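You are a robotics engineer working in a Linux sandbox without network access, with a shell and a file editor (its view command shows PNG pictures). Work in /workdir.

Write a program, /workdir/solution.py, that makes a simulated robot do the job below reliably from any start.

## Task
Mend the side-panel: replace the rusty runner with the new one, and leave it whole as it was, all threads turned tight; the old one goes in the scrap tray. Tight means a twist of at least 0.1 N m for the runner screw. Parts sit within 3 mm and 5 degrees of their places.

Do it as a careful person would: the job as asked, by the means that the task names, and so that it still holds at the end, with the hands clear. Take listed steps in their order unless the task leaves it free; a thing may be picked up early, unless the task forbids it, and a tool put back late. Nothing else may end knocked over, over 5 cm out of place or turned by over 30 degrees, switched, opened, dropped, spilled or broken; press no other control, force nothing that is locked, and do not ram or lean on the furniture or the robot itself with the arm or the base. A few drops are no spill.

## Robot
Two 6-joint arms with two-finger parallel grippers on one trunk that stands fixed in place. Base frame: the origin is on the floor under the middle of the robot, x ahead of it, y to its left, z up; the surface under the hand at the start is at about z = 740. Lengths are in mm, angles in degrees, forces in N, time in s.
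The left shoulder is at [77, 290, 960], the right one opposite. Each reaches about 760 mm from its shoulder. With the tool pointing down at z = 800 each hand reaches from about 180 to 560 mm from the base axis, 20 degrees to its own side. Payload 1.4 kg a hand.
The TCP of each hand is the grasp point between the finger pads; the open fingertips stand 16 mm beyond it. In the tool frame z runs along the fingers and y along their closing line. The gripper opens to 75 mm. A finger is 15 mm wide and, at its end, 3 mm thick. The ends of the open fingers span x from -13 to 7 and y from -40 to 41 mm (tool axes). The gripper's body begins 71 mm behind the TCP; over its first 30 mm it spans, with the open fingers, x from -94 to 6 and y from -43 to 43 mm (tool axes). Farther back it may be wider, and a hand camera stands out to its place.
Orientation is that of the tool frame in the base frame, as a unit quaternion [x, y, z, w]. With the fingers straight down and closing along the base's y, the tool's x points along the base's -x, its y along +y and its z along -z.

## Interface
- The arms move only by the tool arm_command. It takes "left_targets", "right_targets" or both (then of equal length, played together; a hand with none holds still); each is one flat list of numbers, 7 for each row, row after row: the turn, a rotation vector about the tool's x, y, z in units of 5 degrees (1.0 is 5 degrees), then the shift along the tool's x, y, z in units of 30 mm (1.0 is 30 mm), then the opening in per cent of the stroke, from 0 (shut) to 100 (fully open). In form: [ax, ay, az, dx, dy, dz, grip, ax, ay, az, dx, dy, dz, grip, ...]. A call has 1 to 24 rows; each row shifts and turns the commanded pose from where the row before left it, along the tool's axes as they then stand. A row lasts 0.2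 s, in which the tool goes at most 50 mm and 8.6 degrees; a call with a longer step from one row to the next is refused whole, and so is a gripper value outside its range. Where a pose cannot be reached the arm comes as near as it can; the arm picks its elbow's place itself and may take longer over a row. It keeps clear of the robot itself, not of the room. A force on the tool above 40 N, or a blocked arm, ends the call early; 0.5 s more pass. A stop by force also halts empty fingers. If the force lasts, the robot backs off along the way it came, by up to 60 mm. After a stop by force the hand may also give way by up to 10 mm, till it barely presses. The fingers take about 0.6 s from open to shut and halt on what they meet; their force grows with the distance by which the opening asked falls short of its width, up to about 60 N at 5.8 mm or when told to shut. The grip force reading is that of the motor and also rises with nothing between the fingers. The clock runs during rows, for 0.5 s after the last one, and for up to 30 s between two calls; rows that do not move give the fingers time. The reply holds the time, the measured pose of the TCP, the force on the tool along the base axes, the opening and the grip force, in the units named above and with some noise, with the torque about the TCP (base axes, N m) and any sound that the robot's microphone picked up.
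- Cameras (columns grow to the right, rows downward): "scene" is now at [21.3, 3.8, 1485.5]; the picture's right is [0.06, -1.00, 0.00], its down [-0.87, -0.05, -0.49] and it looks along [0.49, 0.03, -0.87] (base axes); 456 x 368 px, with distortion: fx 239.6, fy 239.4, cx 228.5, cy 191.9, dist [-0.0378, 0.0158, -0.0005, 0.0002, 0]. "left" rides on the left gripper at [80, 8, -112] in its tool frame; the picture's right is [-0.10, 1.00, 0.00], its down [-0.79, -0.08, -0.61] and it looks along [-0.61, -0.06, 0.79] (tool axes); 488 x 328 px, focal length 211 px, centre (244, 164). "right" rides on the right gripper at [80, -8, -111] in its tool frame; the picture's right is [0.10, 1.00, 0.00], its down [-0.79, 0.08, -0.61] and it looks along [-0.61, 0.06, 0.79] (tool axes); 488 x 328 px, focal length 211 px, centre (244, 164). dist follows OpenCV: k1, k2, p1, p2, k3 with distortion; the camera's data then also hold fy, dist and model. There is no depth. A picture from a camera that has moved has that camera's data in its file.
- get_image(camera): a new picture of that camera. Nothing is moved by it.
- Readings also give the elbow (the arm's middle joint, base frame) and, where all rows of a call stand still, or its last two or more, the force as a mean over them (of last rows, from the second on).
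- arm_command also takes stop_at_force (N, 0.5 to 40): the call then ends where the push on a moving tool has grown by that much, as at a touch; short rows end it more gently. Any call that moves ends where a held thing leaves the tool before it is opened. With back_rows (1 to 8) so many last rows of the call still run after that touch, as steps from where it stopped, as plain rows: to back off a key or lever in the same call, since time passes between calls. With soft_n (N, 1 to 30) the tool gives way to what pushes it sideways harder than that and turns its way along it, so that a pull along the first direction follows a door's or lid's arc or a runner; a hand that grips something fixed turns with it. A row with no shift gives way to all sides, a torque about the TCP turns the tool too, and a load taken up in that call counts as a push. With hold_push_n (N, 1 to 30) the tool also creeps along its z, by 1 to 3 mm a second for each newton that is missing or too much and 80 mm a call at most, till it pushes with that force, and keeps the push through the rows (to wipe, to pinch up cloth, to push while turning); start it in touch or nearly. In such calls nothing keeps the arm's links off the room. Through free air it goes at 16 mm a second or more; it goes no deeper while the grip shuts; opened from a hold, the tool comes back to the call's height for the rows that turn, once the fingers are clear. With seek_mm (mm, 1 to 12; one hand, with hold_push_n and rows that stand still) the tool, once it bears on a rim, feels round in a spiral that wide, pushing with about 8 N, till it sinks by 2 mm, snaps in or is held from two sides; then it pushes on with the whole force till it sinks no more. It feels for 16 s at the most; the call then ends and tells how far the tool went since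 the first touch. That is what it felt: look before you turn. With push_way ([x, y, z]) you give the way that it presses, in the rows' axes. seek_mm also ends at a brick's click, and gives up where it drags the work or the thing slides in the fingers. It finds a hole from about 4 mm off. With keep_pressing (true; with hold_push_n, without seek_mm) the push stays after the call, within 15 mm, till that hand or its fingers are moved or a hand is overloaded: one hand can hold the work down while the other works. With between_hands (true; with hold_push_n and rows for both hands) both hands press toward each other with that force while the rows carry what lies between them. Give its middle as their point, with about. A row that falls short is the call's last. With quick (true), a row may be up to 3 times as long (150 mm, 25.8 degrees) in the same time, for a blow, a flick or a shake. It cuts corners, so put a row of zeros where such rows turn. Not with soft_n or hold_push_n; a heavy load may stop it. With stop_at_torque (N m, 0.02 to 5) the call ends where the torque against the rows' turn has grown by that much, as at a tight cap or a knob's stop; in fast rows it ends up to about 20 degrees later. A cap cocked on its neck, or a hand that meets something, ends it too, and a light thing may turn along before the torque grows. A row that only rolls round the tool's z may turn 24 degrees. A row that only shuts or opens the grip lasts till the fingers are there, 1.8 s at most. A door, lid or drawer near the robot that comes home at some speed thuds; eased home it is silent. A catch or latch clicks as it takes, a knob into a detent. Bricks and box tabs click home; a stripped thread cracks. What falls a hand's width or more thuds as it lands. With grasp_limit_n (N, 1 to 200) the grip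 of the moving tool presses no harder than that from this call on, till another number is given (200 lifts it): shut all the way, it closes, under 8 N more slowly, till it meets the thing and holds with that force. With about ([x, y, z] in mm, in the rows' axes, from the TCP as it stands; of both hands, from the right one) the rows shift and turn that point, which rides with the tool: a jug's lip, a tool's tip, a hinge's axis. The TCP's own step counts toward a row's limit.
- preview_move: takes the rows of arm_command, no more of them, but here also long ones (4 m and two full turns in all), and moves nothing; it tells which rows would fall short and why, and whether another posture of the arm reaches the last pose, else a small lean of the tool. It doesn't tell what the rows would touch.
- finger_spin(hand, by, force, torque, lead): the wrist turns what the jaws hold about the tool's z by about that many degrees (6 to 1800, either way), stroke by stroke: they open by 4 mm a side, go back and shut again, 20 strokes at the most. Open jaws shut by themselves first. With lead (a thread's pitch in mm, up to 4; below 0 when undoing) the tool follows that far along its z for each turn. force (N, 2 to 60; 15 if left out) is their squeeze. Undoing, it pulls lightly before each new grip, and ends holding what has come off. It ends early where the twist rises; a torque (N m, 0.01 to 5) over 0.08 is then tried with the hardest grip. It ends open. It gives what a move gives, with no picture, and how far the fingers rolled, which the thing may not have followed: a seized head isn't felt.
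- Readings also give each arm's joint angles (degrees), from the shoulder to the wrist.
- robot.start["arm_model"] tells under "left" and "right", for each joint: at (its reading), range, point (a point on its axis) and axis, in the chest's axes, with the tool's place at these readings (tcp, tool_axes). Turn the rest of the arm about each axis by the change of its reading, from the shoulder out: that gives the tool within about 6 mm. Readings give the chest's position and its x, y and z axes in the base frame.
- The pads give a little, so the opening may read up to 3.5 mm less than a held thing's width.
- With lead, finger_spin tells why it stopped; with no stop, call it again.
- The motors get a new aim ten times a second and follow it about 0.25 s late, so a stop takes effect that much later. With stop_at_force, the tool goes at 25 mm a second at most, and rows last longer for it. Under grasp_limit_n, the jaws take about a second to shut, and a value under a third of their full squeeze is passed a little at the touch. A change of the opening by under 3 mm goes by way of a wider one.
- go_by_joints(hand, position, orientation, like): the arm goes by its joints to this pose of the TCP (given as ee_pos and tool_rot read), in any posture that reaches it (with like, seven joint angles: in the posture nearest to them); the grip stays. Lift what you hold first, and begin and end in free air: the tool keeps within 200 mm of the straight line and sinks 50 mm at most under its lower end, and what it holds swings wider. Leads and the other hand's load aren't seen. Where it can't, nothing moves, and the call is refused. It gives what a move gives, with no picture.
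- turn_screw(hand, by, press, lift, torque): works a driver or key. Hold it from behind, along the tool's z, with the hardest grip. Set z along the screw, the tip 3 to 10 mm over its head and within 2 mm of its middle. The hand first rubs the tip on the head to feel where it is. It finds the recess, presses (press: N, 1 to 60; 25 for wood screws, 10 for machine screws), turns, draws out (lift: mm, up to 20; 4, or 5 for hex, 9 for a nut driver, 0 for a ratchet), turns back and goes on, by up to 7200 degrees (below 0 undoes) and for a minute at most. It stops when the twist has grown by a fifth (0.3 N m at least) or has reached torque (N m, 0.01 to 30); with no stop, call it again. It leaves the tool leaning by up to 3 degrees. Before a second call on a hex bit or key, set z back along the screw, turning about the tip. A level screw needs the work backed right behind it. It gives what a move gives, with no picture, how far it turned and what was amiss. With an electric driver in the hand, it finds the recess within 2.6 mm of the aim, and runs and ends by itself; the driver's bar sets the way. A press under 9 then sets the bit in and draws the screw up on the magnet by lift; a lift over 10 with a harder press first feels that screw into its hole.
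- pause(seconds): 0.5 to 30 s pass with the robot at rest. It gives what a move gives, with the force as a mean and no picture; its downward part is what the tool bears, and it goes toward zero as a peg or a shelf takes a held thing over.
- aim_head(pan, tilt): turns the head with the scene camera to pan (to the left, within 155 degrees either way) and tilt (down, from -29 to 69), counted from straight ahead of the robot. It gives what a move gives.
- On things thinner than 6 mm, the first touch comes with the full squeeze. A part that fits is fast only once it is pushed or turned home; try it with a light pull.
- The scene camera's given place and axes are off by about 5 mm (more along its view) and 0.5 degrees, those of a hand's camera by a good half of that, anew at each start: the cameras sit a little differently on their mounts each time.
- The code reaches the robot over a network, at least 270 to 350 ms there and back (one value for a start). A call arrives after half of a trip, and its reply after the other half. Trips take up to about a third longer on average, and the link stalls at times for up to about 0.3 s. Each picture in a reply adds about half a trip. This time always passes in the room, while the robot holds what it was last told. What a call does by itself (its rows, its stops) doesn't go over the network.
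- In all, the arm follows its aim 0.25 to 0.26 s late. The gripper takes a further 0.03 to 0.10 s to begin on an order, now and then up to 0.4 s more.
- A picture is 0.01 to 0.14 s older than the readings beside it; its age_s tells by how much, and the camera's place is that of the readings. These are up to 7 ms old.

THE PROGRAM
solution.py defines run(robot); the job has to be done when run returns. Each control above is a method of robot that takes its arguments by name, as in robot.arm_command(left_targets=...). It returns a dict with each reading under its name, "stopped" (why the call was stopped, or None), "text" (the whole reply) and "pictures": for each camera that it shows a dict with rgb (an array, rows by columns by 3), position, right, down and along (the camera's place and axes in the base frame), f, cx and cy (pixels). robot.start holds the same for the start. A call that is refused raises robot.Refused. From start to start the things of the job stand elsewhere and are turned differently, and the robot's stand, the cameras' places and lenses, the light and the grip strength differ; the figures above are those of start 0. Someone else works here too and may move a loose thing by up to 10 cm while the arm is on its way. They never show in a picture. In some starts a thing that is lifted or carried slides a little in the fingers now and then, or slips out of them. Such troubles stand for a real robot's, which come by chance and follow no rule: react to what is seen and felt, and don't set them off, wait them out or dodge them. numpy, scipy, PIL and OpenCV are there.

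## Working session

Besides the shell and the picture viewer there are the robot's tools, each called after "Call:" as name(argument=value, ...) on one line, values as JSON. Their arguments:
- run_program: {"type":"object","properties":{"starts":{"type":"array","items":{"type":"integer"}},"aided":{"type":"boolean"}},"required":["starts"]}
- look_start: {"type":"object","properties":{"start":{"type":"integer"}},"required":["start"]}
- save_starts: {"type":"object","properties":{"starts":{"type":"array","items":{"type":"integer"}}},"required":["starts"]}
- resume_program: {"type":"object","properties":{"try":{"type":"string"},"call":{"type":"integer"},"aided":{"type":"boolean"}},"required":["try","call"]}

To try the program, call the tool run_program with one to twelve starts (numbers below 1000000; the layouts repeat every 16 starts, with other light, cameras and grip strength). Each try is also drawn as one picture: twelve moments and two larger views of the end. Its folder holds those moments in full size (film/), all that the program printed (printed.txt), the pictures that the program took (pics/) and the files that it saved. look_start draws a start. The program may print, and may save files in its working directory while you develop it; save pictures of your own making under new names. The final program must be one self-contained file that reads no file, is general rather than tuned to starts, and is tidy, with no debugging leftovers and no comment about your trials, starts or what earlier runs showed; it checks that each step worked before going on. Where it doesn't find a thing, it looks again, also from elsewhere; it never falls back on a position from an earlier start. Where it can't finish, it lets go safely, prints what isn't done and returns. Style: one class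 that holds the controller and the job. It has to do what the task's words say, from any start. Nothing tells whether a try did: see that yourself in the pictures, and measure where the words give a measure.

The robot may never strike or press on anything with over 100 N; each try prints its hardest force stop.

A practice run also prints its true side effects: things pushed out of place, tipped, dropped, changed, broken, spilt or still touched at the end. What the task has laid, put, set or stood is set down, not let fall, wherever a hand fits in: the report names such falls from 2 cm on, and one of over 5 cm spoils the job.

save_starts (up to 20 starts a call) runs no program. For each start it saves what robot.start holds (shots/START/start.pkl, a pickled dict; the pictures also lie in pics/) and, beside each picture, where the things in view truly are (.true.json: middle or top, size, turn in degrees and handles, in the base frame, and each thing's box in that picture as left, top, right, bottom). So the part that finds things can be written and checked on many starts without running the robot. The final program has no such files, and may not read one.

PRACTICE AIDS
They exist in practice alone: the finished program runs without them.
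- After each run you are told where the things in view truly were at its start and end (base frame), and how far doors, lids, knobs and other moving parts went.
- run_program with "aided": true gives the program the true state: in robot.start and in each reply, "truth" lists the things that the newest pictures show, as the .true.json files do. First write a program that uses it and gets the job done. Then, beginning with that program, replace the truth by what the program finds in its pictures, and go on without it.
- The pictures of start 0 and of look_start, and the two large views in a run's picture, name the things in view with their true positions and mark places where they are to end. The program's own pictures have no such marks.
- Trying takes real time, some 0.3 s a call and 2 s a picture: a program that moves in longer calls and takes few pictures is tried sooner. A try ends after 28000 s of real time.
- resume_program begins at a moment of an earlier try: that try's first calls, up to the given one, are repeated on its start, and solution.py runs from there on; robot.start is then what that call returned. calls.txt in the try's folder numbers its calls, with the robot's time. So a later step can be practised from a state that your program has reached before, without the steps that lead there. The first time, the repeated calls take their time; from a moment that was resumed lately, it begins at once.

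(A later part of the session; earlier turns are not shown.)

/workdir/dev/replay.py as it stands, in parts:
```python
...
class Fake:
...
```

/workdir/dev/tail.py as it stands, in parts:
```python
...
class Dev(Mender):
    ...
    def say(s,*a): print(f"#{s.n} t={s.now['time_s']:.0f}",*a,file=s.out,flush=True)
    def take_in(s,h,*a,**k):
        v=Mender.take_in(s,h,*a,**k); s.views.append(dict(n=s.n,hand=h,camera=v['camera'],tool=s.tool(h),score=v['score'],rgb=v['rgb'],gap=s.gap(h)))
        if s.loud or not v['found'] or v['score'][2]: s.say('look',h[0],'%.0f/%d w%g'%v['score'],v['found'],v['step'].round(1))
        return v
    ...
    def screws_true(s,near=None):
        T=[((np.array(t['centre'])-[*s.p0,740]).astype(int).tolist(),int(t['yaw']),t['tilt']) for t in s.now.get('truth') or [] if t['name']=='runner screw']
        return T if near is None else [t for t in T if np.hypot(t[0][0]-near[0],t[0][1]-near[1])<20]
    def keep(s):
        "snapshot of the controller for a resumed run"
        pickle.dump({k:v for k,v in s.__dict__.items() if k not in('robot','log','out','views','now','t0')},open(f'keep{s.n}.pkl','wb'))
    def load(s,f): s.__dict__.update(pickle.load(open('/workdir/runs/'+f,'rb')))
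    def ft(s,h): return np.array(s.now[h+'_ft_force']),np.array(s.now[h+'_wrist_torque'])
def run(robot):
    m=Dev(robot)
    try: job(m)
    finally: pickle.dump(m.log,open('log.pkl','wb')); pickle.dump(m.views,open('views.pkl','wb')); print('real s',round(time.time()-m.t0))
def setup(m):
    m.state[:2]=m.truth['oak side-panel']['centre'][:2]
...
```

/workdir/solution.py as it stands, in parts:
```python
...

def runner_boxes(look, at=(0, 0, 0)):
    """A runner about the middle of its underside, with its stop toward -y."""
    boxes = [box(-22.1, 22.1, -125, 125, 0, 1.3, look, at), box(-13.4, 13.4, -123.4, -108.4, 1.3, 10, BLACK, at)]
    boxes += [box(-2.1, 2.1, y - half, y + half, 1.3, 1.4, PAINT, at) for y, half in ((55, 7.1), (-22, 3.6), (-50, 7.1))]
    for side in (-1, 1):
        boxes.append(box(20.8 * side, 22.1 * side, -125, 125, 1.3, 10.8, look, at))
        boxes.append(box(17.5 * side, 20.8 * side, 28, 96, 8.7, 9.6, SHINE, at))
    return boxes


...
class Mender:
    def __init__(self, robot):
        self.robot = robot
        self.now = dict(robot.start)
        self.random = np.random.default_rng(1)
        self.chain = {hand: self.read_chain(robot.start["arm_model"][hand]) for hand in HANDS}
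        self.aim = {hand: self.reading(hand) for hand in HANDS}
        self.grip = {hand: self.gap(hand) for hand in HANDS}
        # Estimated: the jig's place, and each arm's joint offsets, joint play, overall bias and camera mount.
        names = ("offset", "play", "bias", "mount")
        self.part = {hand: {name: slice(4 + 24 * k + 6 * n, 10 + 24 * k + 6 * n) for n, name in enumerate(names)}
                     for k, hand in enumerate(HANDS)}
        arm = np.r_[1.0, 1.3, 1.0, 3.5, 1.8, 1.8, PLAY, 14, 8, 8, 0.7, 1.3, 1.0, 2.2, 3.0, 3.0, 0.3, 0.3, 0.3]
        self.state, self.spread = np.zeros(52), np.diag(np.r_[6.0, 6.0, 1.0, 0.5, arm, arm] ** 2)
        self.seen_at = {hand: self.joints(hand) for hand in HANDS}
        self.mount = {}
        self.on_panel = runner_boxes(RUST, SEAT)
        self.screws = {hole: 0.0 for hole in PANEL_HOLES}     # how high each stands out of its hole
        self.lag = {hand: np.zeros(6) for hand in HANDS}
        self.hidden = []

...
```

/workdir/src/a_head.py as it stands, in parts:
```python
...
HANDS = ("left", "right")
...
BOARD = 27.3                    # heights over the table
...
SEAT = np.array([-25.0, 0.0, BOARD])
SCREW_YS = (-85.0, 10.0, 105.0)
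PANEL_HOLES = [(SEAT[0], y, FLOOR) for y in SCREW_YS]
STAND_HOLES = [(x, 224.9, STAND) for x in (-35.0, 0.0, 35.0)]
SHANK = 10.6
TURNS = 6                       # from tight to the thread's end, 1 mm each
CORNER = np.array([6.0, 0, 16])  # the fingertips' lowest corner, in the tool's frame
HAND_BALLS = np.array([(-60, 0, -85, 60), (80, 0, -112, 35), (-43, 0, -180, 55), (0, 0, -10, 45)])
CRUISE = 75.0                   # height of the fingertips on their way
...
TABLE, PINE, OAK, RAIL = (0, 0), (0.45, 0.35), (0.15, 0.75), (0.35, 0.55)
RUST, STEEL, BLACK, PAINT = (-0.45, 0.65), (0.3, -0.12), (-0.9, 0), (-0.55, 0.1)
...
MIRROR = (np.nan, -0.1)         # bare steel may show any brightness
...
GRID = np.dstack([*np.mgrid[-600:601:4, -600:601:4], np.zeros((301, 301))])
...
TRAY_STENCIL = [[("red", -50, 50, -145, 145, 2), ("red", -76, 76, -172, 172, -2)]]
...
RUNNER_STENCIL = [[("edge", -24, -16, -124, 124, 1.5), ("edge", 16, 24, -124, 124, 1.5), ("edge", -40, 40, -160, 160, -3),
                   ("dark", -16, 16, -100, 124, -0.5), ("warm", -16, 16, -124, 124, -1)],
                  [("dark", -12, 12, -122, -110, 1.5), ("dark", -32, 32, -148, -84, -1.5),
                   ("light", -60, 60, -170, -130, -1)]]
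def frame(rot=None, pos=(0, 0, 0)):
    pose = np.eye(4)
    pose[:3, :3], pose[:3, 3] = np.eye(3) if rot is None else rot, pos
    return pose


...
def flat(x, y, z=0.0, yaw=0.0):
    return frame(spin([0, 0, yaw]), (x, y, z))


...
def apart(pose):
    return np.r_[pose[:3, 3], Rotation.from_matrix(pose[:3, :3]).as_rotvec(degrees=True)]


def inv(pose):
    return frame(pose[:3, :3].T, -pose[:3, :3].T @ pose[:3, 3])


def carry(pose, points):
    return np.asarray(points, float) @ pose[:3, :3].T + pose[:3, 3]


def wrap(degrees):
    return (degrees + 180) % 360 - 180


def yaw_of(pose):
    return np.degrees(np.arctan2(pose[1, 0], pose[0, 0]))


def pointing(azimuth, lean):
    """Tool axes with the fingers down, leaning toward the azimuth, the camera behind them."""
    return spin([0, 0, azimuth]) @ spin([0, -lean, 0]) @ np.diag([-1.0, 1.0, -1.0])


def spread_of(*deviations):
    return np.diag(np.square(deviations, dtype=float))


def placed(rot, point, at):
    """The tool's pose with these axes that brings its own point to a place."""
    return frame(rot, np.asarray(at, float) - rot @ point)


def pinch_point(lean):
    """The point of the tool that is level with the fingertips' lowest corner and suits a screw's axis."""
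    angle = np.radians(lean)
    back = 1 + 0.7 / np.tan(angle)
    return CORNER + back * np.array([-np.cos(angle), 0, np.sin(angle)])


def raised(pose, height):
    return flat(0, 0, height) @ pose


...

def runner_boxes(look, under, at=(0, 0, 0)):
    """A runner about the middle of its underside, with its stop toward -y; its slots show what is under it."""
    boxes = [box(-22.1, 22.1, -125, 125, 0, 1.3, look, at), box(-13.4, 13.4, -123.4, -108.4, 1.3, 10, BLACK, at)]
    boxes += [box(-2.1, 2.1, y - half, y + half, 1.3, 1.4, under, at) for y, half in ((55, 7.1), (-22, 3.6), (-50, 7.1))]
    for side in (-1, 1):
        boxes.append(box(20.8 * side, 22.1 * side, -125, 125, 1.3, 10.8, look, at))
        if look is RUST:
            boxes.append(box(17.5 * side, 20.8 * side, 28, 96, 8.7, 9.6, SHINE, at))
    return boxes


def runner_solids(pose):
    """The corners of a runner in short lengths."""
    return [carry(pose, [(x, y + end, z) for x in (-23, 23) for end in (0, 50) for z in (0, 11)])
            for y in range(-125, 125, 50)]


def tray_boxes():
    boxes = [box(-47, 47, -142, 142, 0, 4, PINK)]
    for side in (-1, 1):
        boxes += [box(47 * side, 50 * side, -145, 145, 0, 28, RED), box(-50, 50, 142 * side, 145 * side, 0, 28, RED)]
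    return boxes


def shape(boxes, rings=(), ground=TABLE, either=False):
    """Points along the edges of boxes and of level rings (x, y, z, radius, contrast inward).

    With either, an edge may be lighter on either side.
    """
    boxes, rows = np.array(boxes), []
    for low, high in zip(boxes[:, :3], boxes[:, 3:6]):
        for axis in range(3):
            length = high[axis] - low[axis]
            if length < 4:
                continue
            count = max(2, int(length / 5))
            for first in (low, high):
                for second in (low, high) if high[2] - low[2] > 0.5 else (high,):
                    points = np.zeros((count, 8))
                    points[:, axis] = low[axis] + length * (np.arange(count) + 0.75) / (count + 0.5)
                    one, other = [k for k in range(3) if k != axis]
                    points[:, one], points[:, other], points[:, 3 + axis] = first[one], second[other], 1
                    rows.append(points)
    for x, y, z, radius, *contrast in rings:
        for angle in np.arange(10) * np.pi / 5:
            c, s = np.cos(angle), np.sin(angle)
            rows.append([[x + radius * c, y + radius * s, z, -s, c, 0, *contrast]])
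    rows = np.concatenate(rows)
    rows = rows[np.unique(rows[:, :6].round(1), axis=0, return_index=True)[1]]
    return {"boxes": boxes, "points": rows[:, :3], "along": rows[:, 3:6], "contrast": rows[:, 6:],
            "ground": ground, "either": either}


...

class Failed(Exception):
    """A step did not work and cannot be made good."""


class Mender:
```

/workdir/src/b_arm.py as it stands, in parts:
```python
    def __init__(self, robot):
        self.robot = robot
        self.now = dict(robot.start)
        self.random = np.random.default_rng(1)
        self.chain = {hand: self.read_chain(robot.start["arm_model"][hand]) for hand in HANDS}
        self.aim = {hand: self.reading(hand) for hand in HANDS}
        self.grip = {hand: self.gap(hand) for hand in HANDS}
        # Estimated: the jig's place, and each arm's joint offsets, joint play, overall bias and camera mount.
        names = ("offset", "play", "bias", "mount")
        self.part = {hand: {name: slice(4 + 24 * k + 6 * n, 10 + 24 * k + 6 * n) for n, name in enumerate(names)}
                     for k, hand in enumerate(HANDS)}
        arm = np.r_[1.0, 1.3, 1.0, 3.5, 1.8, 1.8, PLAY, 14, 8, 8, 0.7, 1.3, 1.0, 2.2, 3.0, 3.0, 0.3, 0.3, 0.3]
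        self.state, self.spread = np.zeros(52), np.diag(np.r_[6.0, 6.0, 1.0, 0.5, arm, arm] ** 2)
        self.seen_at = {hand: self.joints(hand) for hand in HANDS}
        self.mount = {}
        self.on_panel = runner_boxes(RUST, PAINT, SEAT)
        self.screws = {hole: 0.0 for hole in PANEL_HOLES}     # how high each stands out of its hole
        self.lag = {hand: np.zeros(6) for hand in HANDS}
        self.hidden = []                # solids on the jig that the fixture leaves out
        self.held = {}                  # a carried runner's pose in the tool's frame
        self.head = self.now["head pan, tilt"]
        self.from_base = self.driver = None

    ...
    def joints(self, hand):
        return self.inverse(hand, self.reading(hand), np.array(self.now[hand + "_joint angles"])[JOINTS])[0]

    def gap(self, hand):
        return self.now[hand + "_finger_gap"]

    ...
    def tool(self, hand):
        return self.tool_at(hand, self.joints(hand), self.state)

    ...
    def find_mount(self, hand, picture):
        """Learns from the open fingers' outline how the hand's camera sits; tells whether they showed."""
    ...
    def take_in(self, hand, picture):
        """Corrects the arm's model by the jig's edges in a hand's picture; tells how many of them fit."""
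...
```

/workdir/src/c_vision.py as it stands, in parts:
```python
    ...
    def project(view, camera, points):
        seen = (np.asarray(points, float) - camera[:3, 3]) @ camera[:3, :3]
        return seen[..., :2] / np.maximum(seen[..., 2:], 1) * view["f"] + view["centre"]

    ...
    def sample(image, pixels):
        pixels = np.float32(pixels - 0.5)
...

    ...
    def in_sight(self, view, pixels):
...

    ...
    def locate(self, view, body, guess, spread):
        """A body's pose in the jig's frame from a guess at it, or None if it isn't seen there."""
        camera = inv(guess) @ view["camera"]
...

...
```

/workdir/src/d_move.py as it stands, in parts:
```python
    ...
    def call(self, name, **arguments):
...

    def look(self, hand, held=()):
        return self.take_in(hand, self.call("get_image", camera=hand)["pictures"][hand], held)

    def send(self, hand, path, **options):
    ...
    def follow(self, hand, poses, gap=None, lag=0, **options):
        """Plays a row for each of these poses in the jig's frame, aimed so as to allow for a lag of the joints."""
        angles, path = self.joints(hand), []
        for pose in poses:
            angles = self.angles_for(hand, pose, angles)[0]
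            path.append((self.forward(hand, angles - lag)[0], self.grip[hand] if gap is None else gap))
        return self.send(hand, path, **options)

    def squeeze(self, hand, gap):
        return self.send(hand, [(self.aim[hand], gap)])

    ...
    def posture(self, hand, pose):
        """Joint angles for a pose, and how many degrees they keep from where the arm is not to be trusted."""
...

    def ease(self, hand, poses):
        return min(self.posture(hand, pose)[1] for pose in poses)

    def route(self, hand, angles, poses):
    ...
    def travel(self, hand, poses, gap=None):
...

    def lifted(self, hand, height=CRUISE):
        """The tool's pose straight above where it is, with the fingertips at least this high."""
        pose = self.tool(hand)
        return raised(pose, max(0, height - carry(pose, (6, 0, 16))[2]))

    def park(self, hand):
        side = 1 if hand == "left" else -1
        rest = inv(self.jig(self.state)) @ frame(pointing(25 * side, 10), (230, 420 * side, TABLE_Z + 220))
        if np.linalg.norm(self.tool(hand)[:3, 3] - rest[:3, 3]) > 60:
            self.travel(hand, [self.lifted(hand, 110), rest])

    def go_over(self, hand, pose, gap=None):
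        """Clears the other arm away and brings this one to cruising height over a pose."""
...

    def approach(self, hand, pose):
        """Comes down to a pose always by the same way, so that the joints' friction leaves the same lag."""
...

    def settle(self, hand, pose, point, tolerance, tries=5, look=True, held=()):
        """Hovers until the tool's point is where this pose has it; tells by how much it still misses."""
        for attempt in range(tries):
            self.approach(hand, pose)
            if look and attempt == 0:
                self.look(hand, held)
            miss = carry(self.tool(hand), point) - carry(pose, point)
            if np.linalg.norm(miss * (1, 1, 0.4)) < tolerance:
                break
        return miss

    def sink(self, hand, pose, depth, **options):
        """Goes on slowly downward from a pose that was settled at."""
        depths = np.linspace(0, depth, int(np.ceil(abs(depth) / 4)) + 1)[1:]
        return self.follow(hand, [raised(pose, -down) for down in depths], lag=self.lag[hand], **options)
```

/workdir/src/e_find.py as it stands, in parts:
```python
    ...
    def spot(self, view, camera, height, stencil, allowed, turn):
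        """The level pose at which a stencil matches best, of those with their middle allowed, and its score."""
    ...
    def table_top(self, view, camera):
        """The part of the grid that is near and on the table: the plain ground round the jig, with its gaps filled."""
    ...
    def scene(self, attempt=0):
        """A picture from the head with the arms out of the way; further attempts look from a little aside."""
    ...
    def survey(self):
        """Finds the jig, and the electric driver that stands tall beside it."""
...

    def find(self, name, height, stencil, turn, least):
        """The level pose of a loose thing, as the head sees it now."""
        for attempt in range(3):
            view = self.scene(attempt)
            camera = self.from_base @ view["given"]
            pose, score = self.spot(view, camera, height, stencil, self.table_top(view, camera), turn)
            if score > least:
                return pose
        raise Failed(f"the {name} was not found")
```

View /workdir/view/a.png

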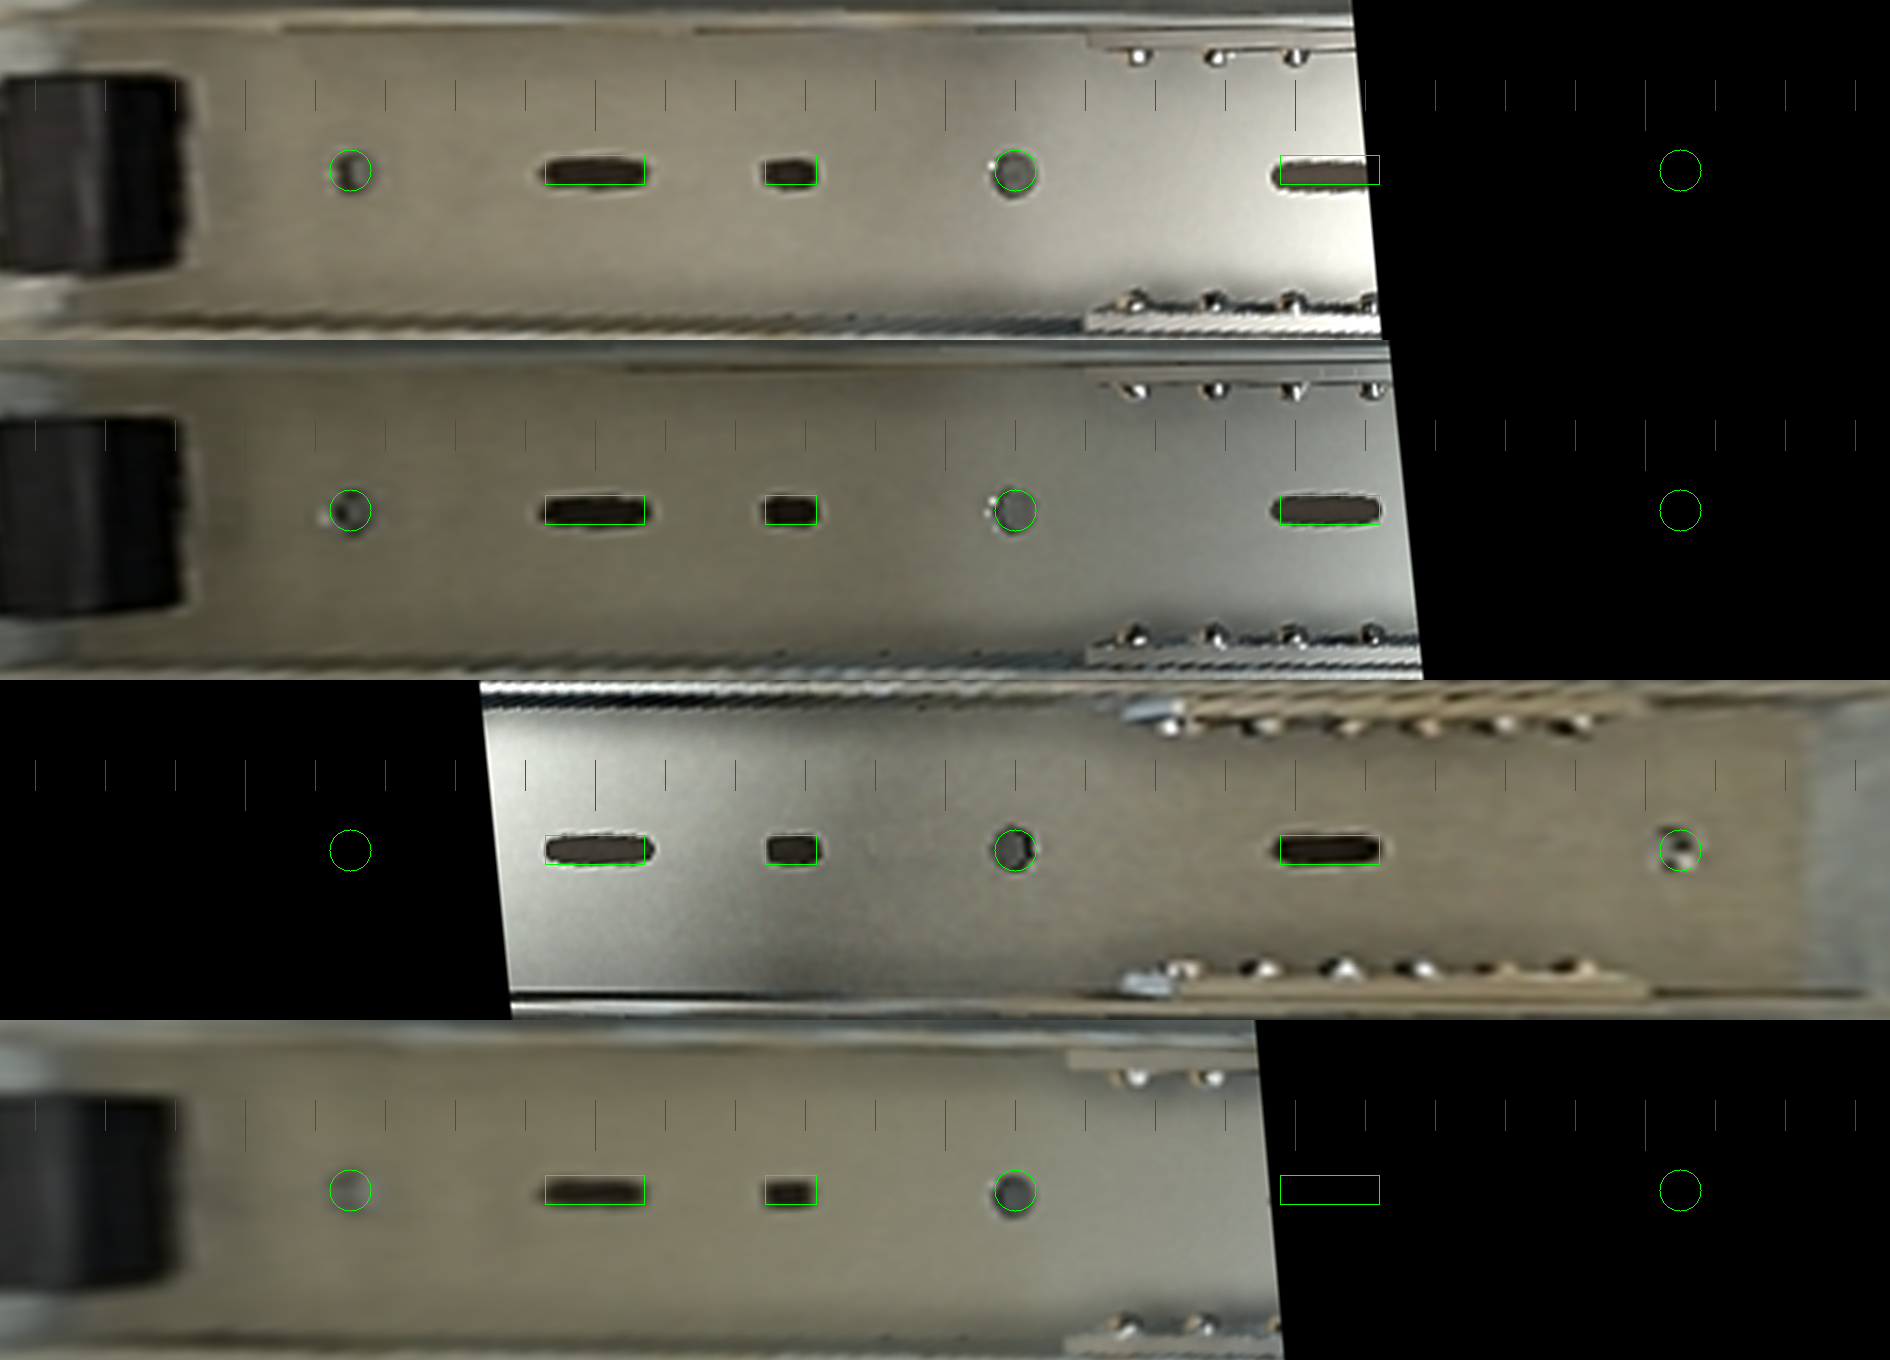

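```bash
cd /workdir; python3 - <<'E'
p='/workdir/src/a_head.py'; s=open(p).read()
s=s.replace("def runner_boxes(look, under, at=(0, 0, 0)):","def runner_boxes(look, at=(0, 0, 0)):").replace("with its stop toward -y; its slots show what is under it.","with its stop toward -y.")
s=s.replace("1.3, 1.4, under, at) for y, half in ((55, 7.1), (-22, 3.6), (-50, 7.1))]","1.3, 1.4, BLACK, at) for y, half in SLOTS]")
s=s.replace("SHANK =","SLOTS = ((55, 7.5), (-22, 3.8), (-50, 7.5))     # along a runner: middle and half length\nSHANK =")
s=s.replace('''            count = max(2, int(length / 5))
            for first in (low, high):
                for second in (low, high) if high[2] - low[2] > 0.5 else (high,):''','''            mark = high[2] - low[2] < 0.5
            count = max(2, int(length / (2 if mark else 5)))
            for first in (low, high):
                for second in (high,) if mark else (low, high):''')
s=s.replace('''class Failed''','''RUSTY = shape(runner_boxes(RUST), ground=OAK)
NEW_ON_TABLE = shape(runner_boxes(STEEL), either=True)
NEW_ON_PANEL = shape(runner_boxes(MIRROR), ground=OAK)
TRAY = shape(tray_boxes())


class Failed''')
open(p,'w').write(s)
p='/workdir/src/b_arm.py'; s=open(p).read()
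s=s.replace("runner_boxes(RUST, PAINT, SEAT)","runner_boxes(RUST, SEAT)")
open(p,'w').write(s)

p='/workdir/src/e_find.py'; s=open(p).read()
s=s.replace('''    def find(self, name, height, stencil, turn, least):
        """The level pose of a loose thing, as the head sees it now."""
        for attempt in range(3):
            view = self.scene(attempt)
            camera = self.from_base @ view["given"]
            pose, score = self.spot(view, camera, height, stencil, self.table_top(view, camera), turn)
            if score > least:
                return pose
        raise Failed(f"the {name} was not found")
''','''    def find(self, name, height, stencil, within, turn, least):
        """The level pose of a loose thing within this distance of the jig, as the head sees it now."""
        for attempt in range(3):
            view = self.scene(attempt)
            camera = self.from_base @ view["given"]
            allowed = self.table_top(view, camera) & (np.linalg.norm(GRID, axis=2) < within)
            pose, score = self.spot(view, camera, height, stencil, allowed, turn)
            self.say(name, score, apart(pose))
            if score > least:
                return pose
        raise Failed(f"the {name} was not found")

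    def locate_runner(self, view, body, guess, spread):
        """As locate, and the runner's slots have to show dark where that pose has them."""
        pose = self.locate(view, body, guess, spread)
        if pose is None:
            self.say("no runner", self.fit_score)
            return None
        marks = carry(pose, [[(x, y, 1.3) for x in (0, -7, 7)] for y, _ in SLOTS])
        pixels = self.project(view, view["camera"], marks)
        light = self.sample(view["looks"], pixels)[self.in_sight(view, pixels[:, 0]), :, 0]
        darker = light[:, 1:].mean(1) - light[:, 0]
        self.say("runner", "%d/%d" % self.fit_score, darker, apart(inv(guess) @ pose))
        return pose if len(darker) and darker.mean() > 0.08 else None
''')
open(p,'w').write(s)

p='/workdir/src/d_move.py'; s=open(p).read()
s=s.replace('''    def look(self, hand, held=()):
        return self.take_in(hand, self.call("get_image", camera=hand)["pictures"][hand], held)
''','''    def look(self, hand):
        return self.take_in(hand, self.call("get_image", camera=hand)["pictures"][hand])
''')
s=s.replace("(6, 0, 16)","CORNER")
s=s.replace('''    def ease(self, hand, poses):
        return min(self.posture(hand, pose)[1] for pose in poses)
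''','''    def room(self, pose, balls):
        """How far balls (x, y, z, radius) that ride with a pose keep from the electric driver and its block."""
        if self.driver is None:
            return np.inf
        points = carry(pose, balls[:, :3])
        width = np.where(points[:, 2] - balls[:, 3] < 75, 65, 25)
        return (np.linalg.norm(points[:, :2] - self.driver, axis=1) - balls[:, 3] - width).min()

    def ease(self, hand, poses):
        """The least margin, of the joints in degrees or of the hand from the driver in mm, at these poses."""
        return min(min(self.posture(hand, pose)[1], self.room(pose, HAND_BALLS)) for pose in poses)
''')
a=s.index("    def settle("); b=s.index("    def sink(")
s=s[:a]+'''    def settle(self, hand, pose, points, tolerance, tries=5):
        """Hovers until these points of the tool are where this pose has them; tells by how much they miss."""
        for _ in range(tries):
            self.approach(hand, pose)
            miss = np.linalg.norm((carry(self.tool(hand), points) - carry(pose, points)) * (1, 1, 0.4), axis=-1).max()
            if miss < tolerance:
                break
        self.say("  settled", _ + 1, round(miss, 2))
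        return miss

'''+s[b:]
s=s.replace('''    def squeeze(self''','''    def squeeze(self''')
s=s.replace('''        """Plays a row for each of these poses in the jig's frame, aimed so as to allow for a lag of the joints."""
        angles, path = self.joints(hand), []
        for pose in poses:
''','''        """Sets the grip, then plays a row for each pose in the jig's frame, allowing for a lag of the joints."""
        angles, path = self.joints(hand), [] if gap is None else [(self.aim[hand], gap)]
        for pose in poses:
''')
open(p,'w').write(s)
E
cat > src/f_screws.py <<'E'

    # ------------------------------------------------------------------ screws

    def pinching(self, hand, hole, lean, turn=0):
        """The pose with the fingertips on the surface, either side of a hole."""
        return placed(pointing(self.bearing(hand, hole) + turn, lean), pinch_point(lean), hole)

    def plan_turning(self, hole):
        """The hand, its lean and the half stroke that turn the screw in a hole soonest."""
        for half, lean in product((100, 85, 70, 55, 40, 25), (14, 18, 23, 28)):
            margins = {hand: self.ease(hand, [self.pinching(hand, hole, lean, turn) for turn in (-half, 0, half)])
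                       for hand in HANDS}
            if max(margins.values()) > 0:
                return max(margins, key=margins.get), lean, half
        raise Failed("a screw is out of reach")

    def plan_carrying(self, holes):
        """The hand and the one lean with which it reaches all these holes; a held screw keeps its tilt."""
        plans = []
        for hand, lean in product(HANDS, range(14, 42, 3)):
            poses = [raised(self.pinching(hand, hole, lean), height) for hole in holes for height in (0, 45)]
            plans.append((min(self.ease(hand, poses), 6) - lean / 10, hand, lean))
        return max(plans)[1:]

    def straddle(self, hand, pose, point, height=0):
        """Brings the open fingers down on either side of a screw, onto the surface or to a height over it."""
        self.go_over(hand, pose, 20)
        self.approach(hand, raised(pose, 22))
        self.look(hand)
        self.settle(hand, raised(pose, 13), point, 1.2)
        self.sink(hand, raised(pose, 13), 13 - height if height else 16)

    def turn_screw(self, hole, way):
        """Turns a screw with the fingertips: out to its thread's end (way 1) or tight (-1)."""
        hand, lean, half = self.plan_turning(hole)
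        point = pinch_point(lean)
        self.straddle(hand, self.pinching(hand, hole, lean, -way * half), point)
        turned, fix, count = 0.0, np.zeros(3), int(half / 12.5) + 1
        while True:
            stroke = [raised(self.pinching(hand, hole, lean, way * turn), -6) for turn in np.linspace(-half, half, count + 1)]
            before = self.tool(hand)
            watch = {"stop_at_torque": 0.2} if way < 0 else {}
            stopped = self.follow(hand, stroke[1:], 0, quick=True, **watch)
            turned += way * wrap(yaw_of(self.tool(hand) @ inv(before)) - way * half) + half
            twist = -way * self.now[hand + "_wrist_torque"][2]
            self.say("stroke", round(turned), twist, self.gap(hand), self.ft(hand)[0], self.screws_true(hole))
            if turned > (TURNS + (0.4 if way > 0 else 2)) * 360 or way < 0 and (stopped or twist > 0.14):
                break
            self.follow(hand, [flat(*fix * (k + 1) / count) @ pose for k, pose in enumerate(stroke[-2::-1])], 20, quick=True)
            miss = carry(self.tool(hand), point) - hole
            fix[:2] -= 0.3 * miss[:2]
            self.say("   back", miss, fix)
        if way < 0:
            pose = self.tool(hand)
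            for turn in (-10, -20, -30):
                self.follow(hand, [flat(*hole[:2], -6, turn) @ flat(*-np.array(hole[:2])) @ pose])
                self.say("  more", self.ft(hand)[1], self.screws_true(hole))
        self.squeeze(hand, 20)
        self.screws[hole] = TURNS if way > 0 else 0.0

    def take_screw(self, hand, lean, hole):
        """Draws a loose screw out of its hole; gives the pose of its tip in the tool's frame."""
        out = self.screws[hole]
        self.straddle(hand, self.pinching(hand, hole, lean), pinch_point(lean), out * 2 / 3)
        self.say("straddle", carry(self.tool(hand), pinch_point(lean)) - hole, self.ft(hand)[0])
        self.squeeze(hand, 0)
        self.look(hand)
        pose = self.tool(hand)
        self.say("pinch", carry(pose, pinch_point(lean)) - hole, self.gap(hand), self.ft(hand)[0], self.screws_true(hole))
        self.follow(hand, [raised(pose, height) for height in (5, 10, 15, 20, 26, 34)])
        self.say("lifted", self.gap(hand), self.ft(hand)[0], self.screws_true(hole))
        if self.gap(hand) < 6:
            raise Failed("a screw did not stay in the fingers")
        del self.screws[hole]
        return inv(pose) @ flat(hole[0], hole[1], hole[2] + out - SHANK, self.bearing(hand, hole))

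    def put_screw(self, hand, tip, hole):
        """Feels the held screw into a hole and lets it go there."""
        pose, point = flat(*hole, self.bearing(hand, hole)) @ inv(tip), tip[:3, 3]
        self.go_over(hand, pose)
        self.approach(hand, raised(pose, 16))
        self.look(hand)
        self.approach(hand, raised(pose, 5))
        self.look(hand)
        for attempt in range(19):
            angle, radius = 2.4 * attempt, 0.55 * np.sqrt(attempt)
            hover = flat(radius * np.cos(angle), radius * np.sin(angle), 5) @ pose
            if np.linalg.norm((carry(self.tool(hand), point) - carry(hover, point))[:2]) > 0.4 or attempt:
                self.settle(hand, hover, point, 0.5, 3)
            before = carry(self.tool(hand), point) - hole
            self.sink(hand, hover, 15)
            after = carry(self.tool(hand), point) - hole
            self.say("peck", attempt, before, after, self.gap(hand), self.ft(hand)[0], self.screws_true(hole))
            if self.gap(hand) < 6:
                raise Failed("a screw slipped out of the fingers")
            if after[2] < -2.8:
                break
        else:
            raise Failed("a screw did not find its hole")
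        self.follow(hand, [], 20)
        self.screws[hole] = TURNS if hole in PANEL_HOLES else 0.0
        self.follow(hand, [raised(self.tool(hand), height) for height in (10, 25)])
        self.say("let go", self.screws_true(hole))

    def move_screw(self, source, target):
        hand, lean = self.plan_carrying([source, target])
        self.say("move", hand, lean)
        self.put_screw(hand, self.take_screw(hand, lean, source), target)
E
cat > src/g_runners.py <<'E'

    # ------------------------------------------------------------------ runners

    def plan_grip(self, pose, goals):
        """The hand, its pose in the runner's frame and the goal that suit best, of (cost, pose) goals."""
        plans = []
        for hand, way, offset, lean in product(HANDS, (-90, 90), (-45, -20, 0, 20, 45), (10, 18, 26, 34)):
            grip = placed(pointing(way, lean), CORNER, (0, offset, 0))
            margin = self.ease(hand, [raised(pose, height) @ grip for height in (0, 60)])
            if margin < -3:
                continue
            fingers = np.abs(carry(pose, [(x, offset + y, 0) for x in (-36, 36) for y in (-12, 12)]))
            free = np.maximum(fingers[:, 0] - 85, fingers[:, 1] - 172).min() if pose[2, 3] < 10 else 10
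            for cost, goal in goals:
                least = min(margin, free, self.ease(hand, [raised(goal, height) @ grip for height in (0, 45)]))
                plans.append((min(least, 8) + 3 * min(least, 0) - cost - abs(offset) / 20 - lean / 15, hand, grip, goal))
        if not plans:
            raise Failed("a runner is out of reach")
        self.say("plan", max(plans, key=lambda plan: plan[0])[:2])
        return max(plans, key=lambda plan: plan[0])[1:]

    def sweep(self, hand, start, goal):
        """Tool poses that take the held runner level from one pose to another, clear of the driver."""
        grip, balls = inv(self.held[hand]), np.array([(0, y, 0, 25) for y in range(-110, 111, 55)])

        def azimuth(pose):
            bearing = self.bearing(hand, (pose @ grip)[:3, 3])
            return bearing + wrap(yaw_of(pose @ grip) + 180 - bearing)

        first = np.array([*start[:2, 3], yaw_of(start)])
        last = np.array([*goal[:2, 3], yaw_of(start) + azimuth(goal) - azimuth(start)])
        plans = []
        for share, turned, back in product((0.5, 0.1, 0.9), (0.5, 0.1, 0.9), (0, 50, 100)):
            via = first + (last - first) * (share, share, turned) - (back, 0, 0)
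            way = [flat(x, y, CRUISE, yaw) for x, y, yaw in (*np.linspace(first, via, 4), *np.linspace(via, last, 4)[1:])]
            margin = min(self.ease(hand, [pose @ grip for pose in way]) + 15, *(self.room(pose, balls) for pose in way))
            plans.append((min(margin, 20) - back / 50 - abs(share - turned), way))
        self.say("sweep", max(plans, key=lambda plan: plan[0])[0])
        return [pose @ grip for pose in max(plans, key=lambda plan: plan[0])[1]]

    def take_runner(self, hand, body, pose, grip):
        """Grips a runner across its walls; tells where it lay, or None if it isn't there."""
        self.go_over(hand, pose @ grip, 64)
        pose = self.locate_runner(self.look(hand), body, pose, spread_of(6, 6, 1.5, 0.6, 0.6, 3))
        if pose is None:
            return None
        self.approach(hand, raised(pose @ grip, 24))
        pose = self.locate_runner(self.look(hand), body, pose, spread_of(2, 2, 1, 0.4, 0.4, 1))
        if pose is None:
            return None
        self.settle(hand, raised(pose @ grip, 17), CORNER, 1.5)
        self.sink(hand, raised(pose @ grip, 17), 21)
        self.say("landed", apart(inv(grip) @ inv(pose) @ self.tool(hand)), self.ft(hand)[0])
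        self.squeeze(hand, 0)
        self.say("gripped", self.gap(hand), apart(inv(grip) @ inv(pose) @ self.tool(hand)), self.ft(hand)[0])
        if not 38 < self.gap(hand) < 50:
            self.follow(hand, [self.lifted(hand)], 64)
            return None
        held = inv(self.tool(hand)) @ raised(pose, carry(self.tool(hand), CORNER)[2] - pose[2, 3])
        held[1, 3] = 0
        self.held[hand] = held
        return pose

    def let_go(self, hand):
        self.squeeze(hand, 60)
        del self.held[hand]
        self.follow(hand, [raised(self.tool(hand), height) for height in (8, 20, 40, 60)])

    def scrap_old_runner(self):
        seat = flat(*SEAT)
        tray = raised(self.find("scrap tray", 18, TRAY_STENCIL, 520, 180, 0.3), 4)
        hand, grip, goal = self.plan_grip(seat, [(0, tray), (0, tray @ flat(0, 0, 0, 180))])
        if self.take_runner(hand, RUSTY, seat, grip) is None:
            raise Failed("the rusty runner could not be gripped")
        self.on_panel = []
        self.follow(hand, [raised(self.tool(hand), height) for height in (6, 14, 24)])
        self.look(hand)
        self.say("lifted", self.gap(hand), self.true("rusty runner"))
        self.travel(hand, self.sweep(hand, seat, goal))
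        tray = self.locate(self.look(hand), TRAY, raised(goal, -4), spread_of(6, 6, 2, 0.6, 0.6, 3))
        self.say("tray", self.fit_score, tray is not None and apart(tray), self.gap(hand), self.true("rusty runner"))
        if tray is None:
            raise Failed("the scrap tray is not where it was")
        pose = flat(*tray[:2, 3], 4, yaw_of(tray)) @ inv(self.held[hand])
        self.settle(hand, raised(pose, 32), carry(self.held[hand], [(0, -120, 0), (0, 120, 0)]), 3.5)
        self.sink(hand, raised(pose, 32), 37)
        self.say("in tray", apart(self.tool(hand) @ self.held[hand]), self.ft(hand)[0], self.true("rusty runner"))
        self.let_go(hand)
        self.look(hand)
        self.say("let go", self.true("rusty runner"), self.true("scrap tray"))

    @staticmethod
    def hole_miss(pose):
        """How far a runner's holes lie from the panel's, at the most."""
        return np.linalg.norm((carry(pose, [(0, y, 0) for y in SCREW_YS]) - PANEL_HOLES)[:, :2], axis=1).max()

    def lay_runner(self, hand, goal, tolerance):
        """Sets the held new runner down on the panel, again and again until it lies that near the goal."""
        ends = [(0, SCREW_YS[0], 0), (0, SCREW_YS[-1], 0)]
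        self.approach(hand, raised(goal, 18) @ inv(self.held[hand]))
        seen = self.locate_runner(self.look(hand), NEW_ON_PANEL, self.tool(hand) @ self.held[hand], spread_of(1, 4, 1, 1.5, 1, 1))
        if seen is not None:
            self.held[hand] = inv(self.tool(hand)) @ seen
        aim = goal
        for _ in range(6):
            hover = raised(aim, 6) @ inv(self.held[hand])
            self.settle(hand, hover, carry(self.held[hand], ends), tolerance, 3)
            self.sink(hand, hover, 10)
            view = self.look(hand)
            expected = self.tool(hand) @ self.held[hand]
            seen = self.locate_runner(view, NEW_ON_PANEL, flat(*expected[:2, 3], BOARD, yaw_of(expected)), spread_of(2, 2, 0.2, 0.2, 0.2, 1))
            if seen is None:
                raise Failed("the new runner was not seen on the panel")
            miss = np.linalg.norm((carry(seen, ends) - carry(goal, ends))[:, :2], axis=1).max()
            self.say("laid", apart(inv(goal) @ expected), apart(inv(goal) @ seen), round(miss, 2), self.ft(hand)[0], self.true("runner"))
            self.held[hand] = inv(self.tool(hand)) @ seen
            if miss < tolerance:
                break
        self.let_go(hand)
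        self.hidden = runner_solids(seen)
        return self.locate_runner(self.look(hand), NEW_ON_PANEL, seen, spread_of(2, 2, 0.2, 0.2, 0.2, 1))

    def seat_new_runner(self):
        """Lays the new runner over the panel's holes; where one grip can't turn it so far, askew there first."""
        seat, pose = flat(*SEAT), None
        askew = [(12 + abs(yaw) / 5 + abs(y) / 20, flat(min(-25, 3 - 125 * np.sin(np.radians(abs(yaw)))), y, BOARD, yaw))
                 for yaw in (-20, -10, 10, 20) for y in (-40, 0, 40)]
        for _ in range(6):
            if pose is None:
                pose = self.find("new runner", 6, RUNNER_STENCIL, 430, 360, 0.15)
            hand, grip, goal = self.plan_grip(pose, [(0, seat)] + askew)
            self.say("goal", apart(goal), apart(grip))
            pose = self.take_runner(hand, NEW_ON_TABLE if pose[2, 3] < 10 else NEW_ON_PANEL, pose, grip)
            if pose is None:
                continue
            self.hidden = []
            self.follow(hand, [raised(self.tool(hand), height) for height in (6, 14, 24)])
            self.travel(hand, self.sweep(hand, pose, goal))
            self.say("carried", self.gap(hand), self.true("runner"))
            pose = self.lay_runner(hand, goal, 0.55 if goal is seat else 4)
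            self.say("lies", pose is not None and (apart(inv(seat) @ pose), self.hole_miss(pose)), self.true("runner"))
            self.keep()
            if pose is not None and self.hole_miss(pose) < 0.9:
                return
        raise Failed("the new runner is not over the panel's holes")
E
cat > src/h_job.py <<'E'

    # ------------------------------------------------------------------ the job

    def calibrate(self, hand):
        """Shows the jig to a hand's camera from several sides."""
        hole = max(PANEL_HOLES, key=lambda hole: self.ease(hand, [self.pinching(hand, hole, 20)]))
        self.go_over(hand, raised(self.pinching(hand, hole, 20), 110), 20)
        self.look(hand)
        for turn in (-45, 45):
            self.travel(hand, [raised(self.pinching(hand, hole, 25, turn), 55)])
            self.look(hand)

    def begin(self):
        for hand in HANDS:
            if not self.find_mount(hand, self.robot.start["pictures"][hand]):
                self.say("NO MOUNT", hand)
        self.survey()
        for hand in HANDS:
            self.calibrate(hand)
E
python3 - <<'E'
p='/workdir/src/d_move.py'; s=open(p).read()
s=s.replace('''        if np.linalg.norm(self.tool(hand)[:3, 3] - rest[:3, 3]) > 60:''','''        if np.linalg.norm(self.tool(hand)[:3, 3] - rest[:3, 3]) > 60:''')
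open(p,'w').write(s)
p='/workdir/dev/tail.py'; s=open(p).read()
s=s.replace("    def keep(s):","""    def true(s,name):
        t=[t for t in s.now.get('truth') or [] if t['name']==name and 'centre' in t]
        return t and ((np.array(t[0]['centre'])-[*s.p0,740]).astype(int).tolist(),int(t[0]['yaw']),t[0]['tilt'])
    def keep(s):""")
s=s.replace("""    try: job(m)
""","""    try: job(m)
    except Failed as e: print('FAILED',e); m.say('FAILED',e)
""")
s=s.replace("f'keep{s.n}.pkl','wb'))","f'keep{s.n}.pkl','wb')); s.say('KEEP')")
s=s.replace("s.views.append(dict(","s.views.append(dict(state=s.state.copy(),")
open(p,'w').write(s)
E
cat > dev/e15.py <<'E'
def steps(m):
    S=[m.begin]+[lambda h=h:m.turn_screw(h,1) for h in PANEL_HOLES]
    S+=[lambda a=a,b=b:m.move_screw(a,b) for a,b in zip(PANEL_HOLES,STAND_HOLES)]
    S+=[m.scrap_old_runner,m.seat_new_runner]
    S+=[lambda k=k:m.move_screw(STAND_HOLES[k],PANEL_HOLES[k]) for k in(2,0,1)]
    S+=[lambda h=h:m.turn_screw(h,-1) for h in PANEL_HOLES]
    return S+[lambda:[m.park(h) for h in HANDS]]
def job(m):
    m.stage=0
    #LOAD
    for f in steps(m)[m.stage:]:
        m.say('=== STAGE',m.stage); f(); m.stage+=1; m.keep()
E
cat > dev/plan2.py <<'E'
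import sys; sys.path.insert(0,'/workdir/dev')
from replay import *
Mender.say=lambda s,*a: print(*[round(x,1) if isinstance(x,float) else (round(x[0],1),x[1][0]) if isinstance(x,tuple) else x for x in a],end=' ')
for k in range(int(sys.argv[1]),16,2):
    s=pickle.load(open(f'/workdir/shots/{k}/start.pkl','rb')); m=Mender(Fake(s))
    T={t['name']:t for t in json.load(open(f'/workdir/shots/{k}/pics/000_scene.true.json'))['things'] if 'centre' in t}
    p=np.array(T['oak side-panel']['centre'][:2]); m.state[:2]=p; t=time.time(); out=[]
    d=T.get('tool block') or T.get('electric cross screwdriver'); m.driver=d and d['centre'][:2]-p
    P=lambda n,z: flat(*(T[n]['centre'][:2]-p),z,T[n]['yaw']+90); seat=flat(*SEAT); print(k,end=' ')
    print([m.plan_turning(h)[1:] for h in PANEL_HOLES],end=' ')
    tr=P('scrap tray',4); h,g,goal=m.plan_grip(seat,[(0,tr),(0,tr@flat(0,0,0,180))]); m.held[h]=inv(g); m.sweep(h,seat,goal); print('|',end=' ')
    askew = [(12 + abs(yaw) / 5 + abs(y) / 20, flat(min(-25, 3 - 125 * np.sin(np.radians(abs(yaw)))), y, BOARD, yaw)) for yaw in (-20, -10, 10, 20) for y in (-40, 0, 40)]
    pose=P('runner',0)
    for i in range(3):
        h,g,goal=m.plan_grip(pose,[(0,seat)]+askew); m.held[h]=inv(g); m.sweep(h,pose,goal); print(np.int32(apart(goal)[[1,5]].round()),round(carry(g,CORNER)[1]),round(np.degrees(np.arccos(-g[2,2]))),'|',end=' '); pose=goal
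        if goal is seat: break
    print('%.1fs'%(time.time()-t))
E
python3 dev/plan2.py 0 > /tmp/a.txt & python3 dev/plan2.py 1 > /tmp/b.txt; wait; cat /tmp/a.txt /tmp/b.txt | sed 's/np.float64//g'
```

```text
0 [(14, 100), (14, 100), (14, 100)] plan (7.3, 'l') sweep 20.0 | plan (7.3, 'r') sweep 19.6 [0 0] 0 10 | 7.3s
2 [(14, 100), (14, 100), (14, 100)] plan (6.3, 'l') sweep 20.0 | plan (6.3, 'r') sweep 18.2 [0 0] 0 26 | 6.8s
4 [(14, 100), (14, 100), (14, 100)] plan (7.3, 'l') sweep 20.0 | plan ((-11.7), 'r') sweep 20.0 [-40  20] -20 10 | plan (7.3, 'l') sweep 20.0 [0 0] 0 10 | 12.2s
6 [(14, 100), (14, 100), (14, 100)] plan (5.7, 'l') sweep 20.0 | plan ((-1.7), 'r') sweep 16.2 [0 0] -45 10 | 9.1s
8 [(14, 100), (14, 100), (14, 100)] plan (7.3, 'l') sweep 20.0 | plan ((-9.1), 'l') sweep 20.0 [  0 -20] 0 10 | plan (7.3, 'l') sweep 20.0 [0 0] 0 10 | 16.0s
10 [(23, 55), (14, 100), (14, 100)] plan (6.8, 'l') sweep 20.0 | plan ((-173.6), 'r') sweep -24.2 [-40  20] 0 10 | plan (6.8, 'l') sweep 20.0 [0 0] 0 18 | 20.2s
12 [(14, 100), (14, 100), (14, 100)] plan (7.3, 'l') sweep 20.0 | plan (-9.7, 'r') sweep 20.0 [ 0 20] -20 10 | plan (7.3, 'l') sweep 20.0 [0 0] 0 10 | 13.7s
14 [(14, 100), (14, 100), (14, 100)] plan (5.7, 'l') sweep 20.0 | plan (6.3, 'r') sweep 19.0 [0 0] 0 26 | 8.8s
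1 [(14, 100), (14, 100), (14, 100)] plan (7.3, 'l') sweep 20.0 | plan (-9.7, 'r') sweep 19.6 [ 0 20] -20 10 | plan (7.3, 'l') sweep 20.0 [0 0] 0 10 | 11.8s
3 [(14, 100), (14, 100), (14, 100)] plan (7.3, 'l') sweep 20.0 | plan (-9.7, 'r') sweep 20.0 [ 0 20] -20 10 | plan (7.3, 'l') sweep 20.0 [0 0] 0 10 | 12.1s
5 [(14, 100), (14, 100), (14, 100)] plan (5.7, 'l') sweep 20.0 | plan ((-1.7), 'r') sweep 16.2 [0 0] -45 10 | 8.7s
7 [(14, 100), (14, 100), (14, 100)] plan (7.3, 'l') sweep 20.0 | plan ((-16.7), 'r') sweep 17.9 [-40  20] -20 10 | plan (7.3, 'l') sweep 20.0 [0 0] 0 10 | 19.6s
9 [(14, 100), (14, 100), (14, 100)] plan (7.3, 'l') sweep 20.0 | plan (7.3, 'r') sweep 18.6 [0 0] 0 10 | 7.5s
11 [(14, 100), (14, 100), (14, 100)] plan (5.7, 'l') sweep 20.0 | plan ((-1.7), 'r') sweep 16.2 [0 0] -45 10 | 9.7s
13 [(14, 100), (14, 85), (18, 70)] plan ((-1.1), 'l') sweep 20.0 | plan (-11.7, 'r') sweep 20.0 [-40  20] 0 26 | plan (6.8, 'r') sweep 20.0 [0 0] 0 18 | 22.4s
15 [(14, 100), (14, 100), (14, 100)] plan (5.7, 'l') sweep 20.0 | plan ((2.5), 'r') sweep 20.0 [0 0] -45 10 | 7.3s
```

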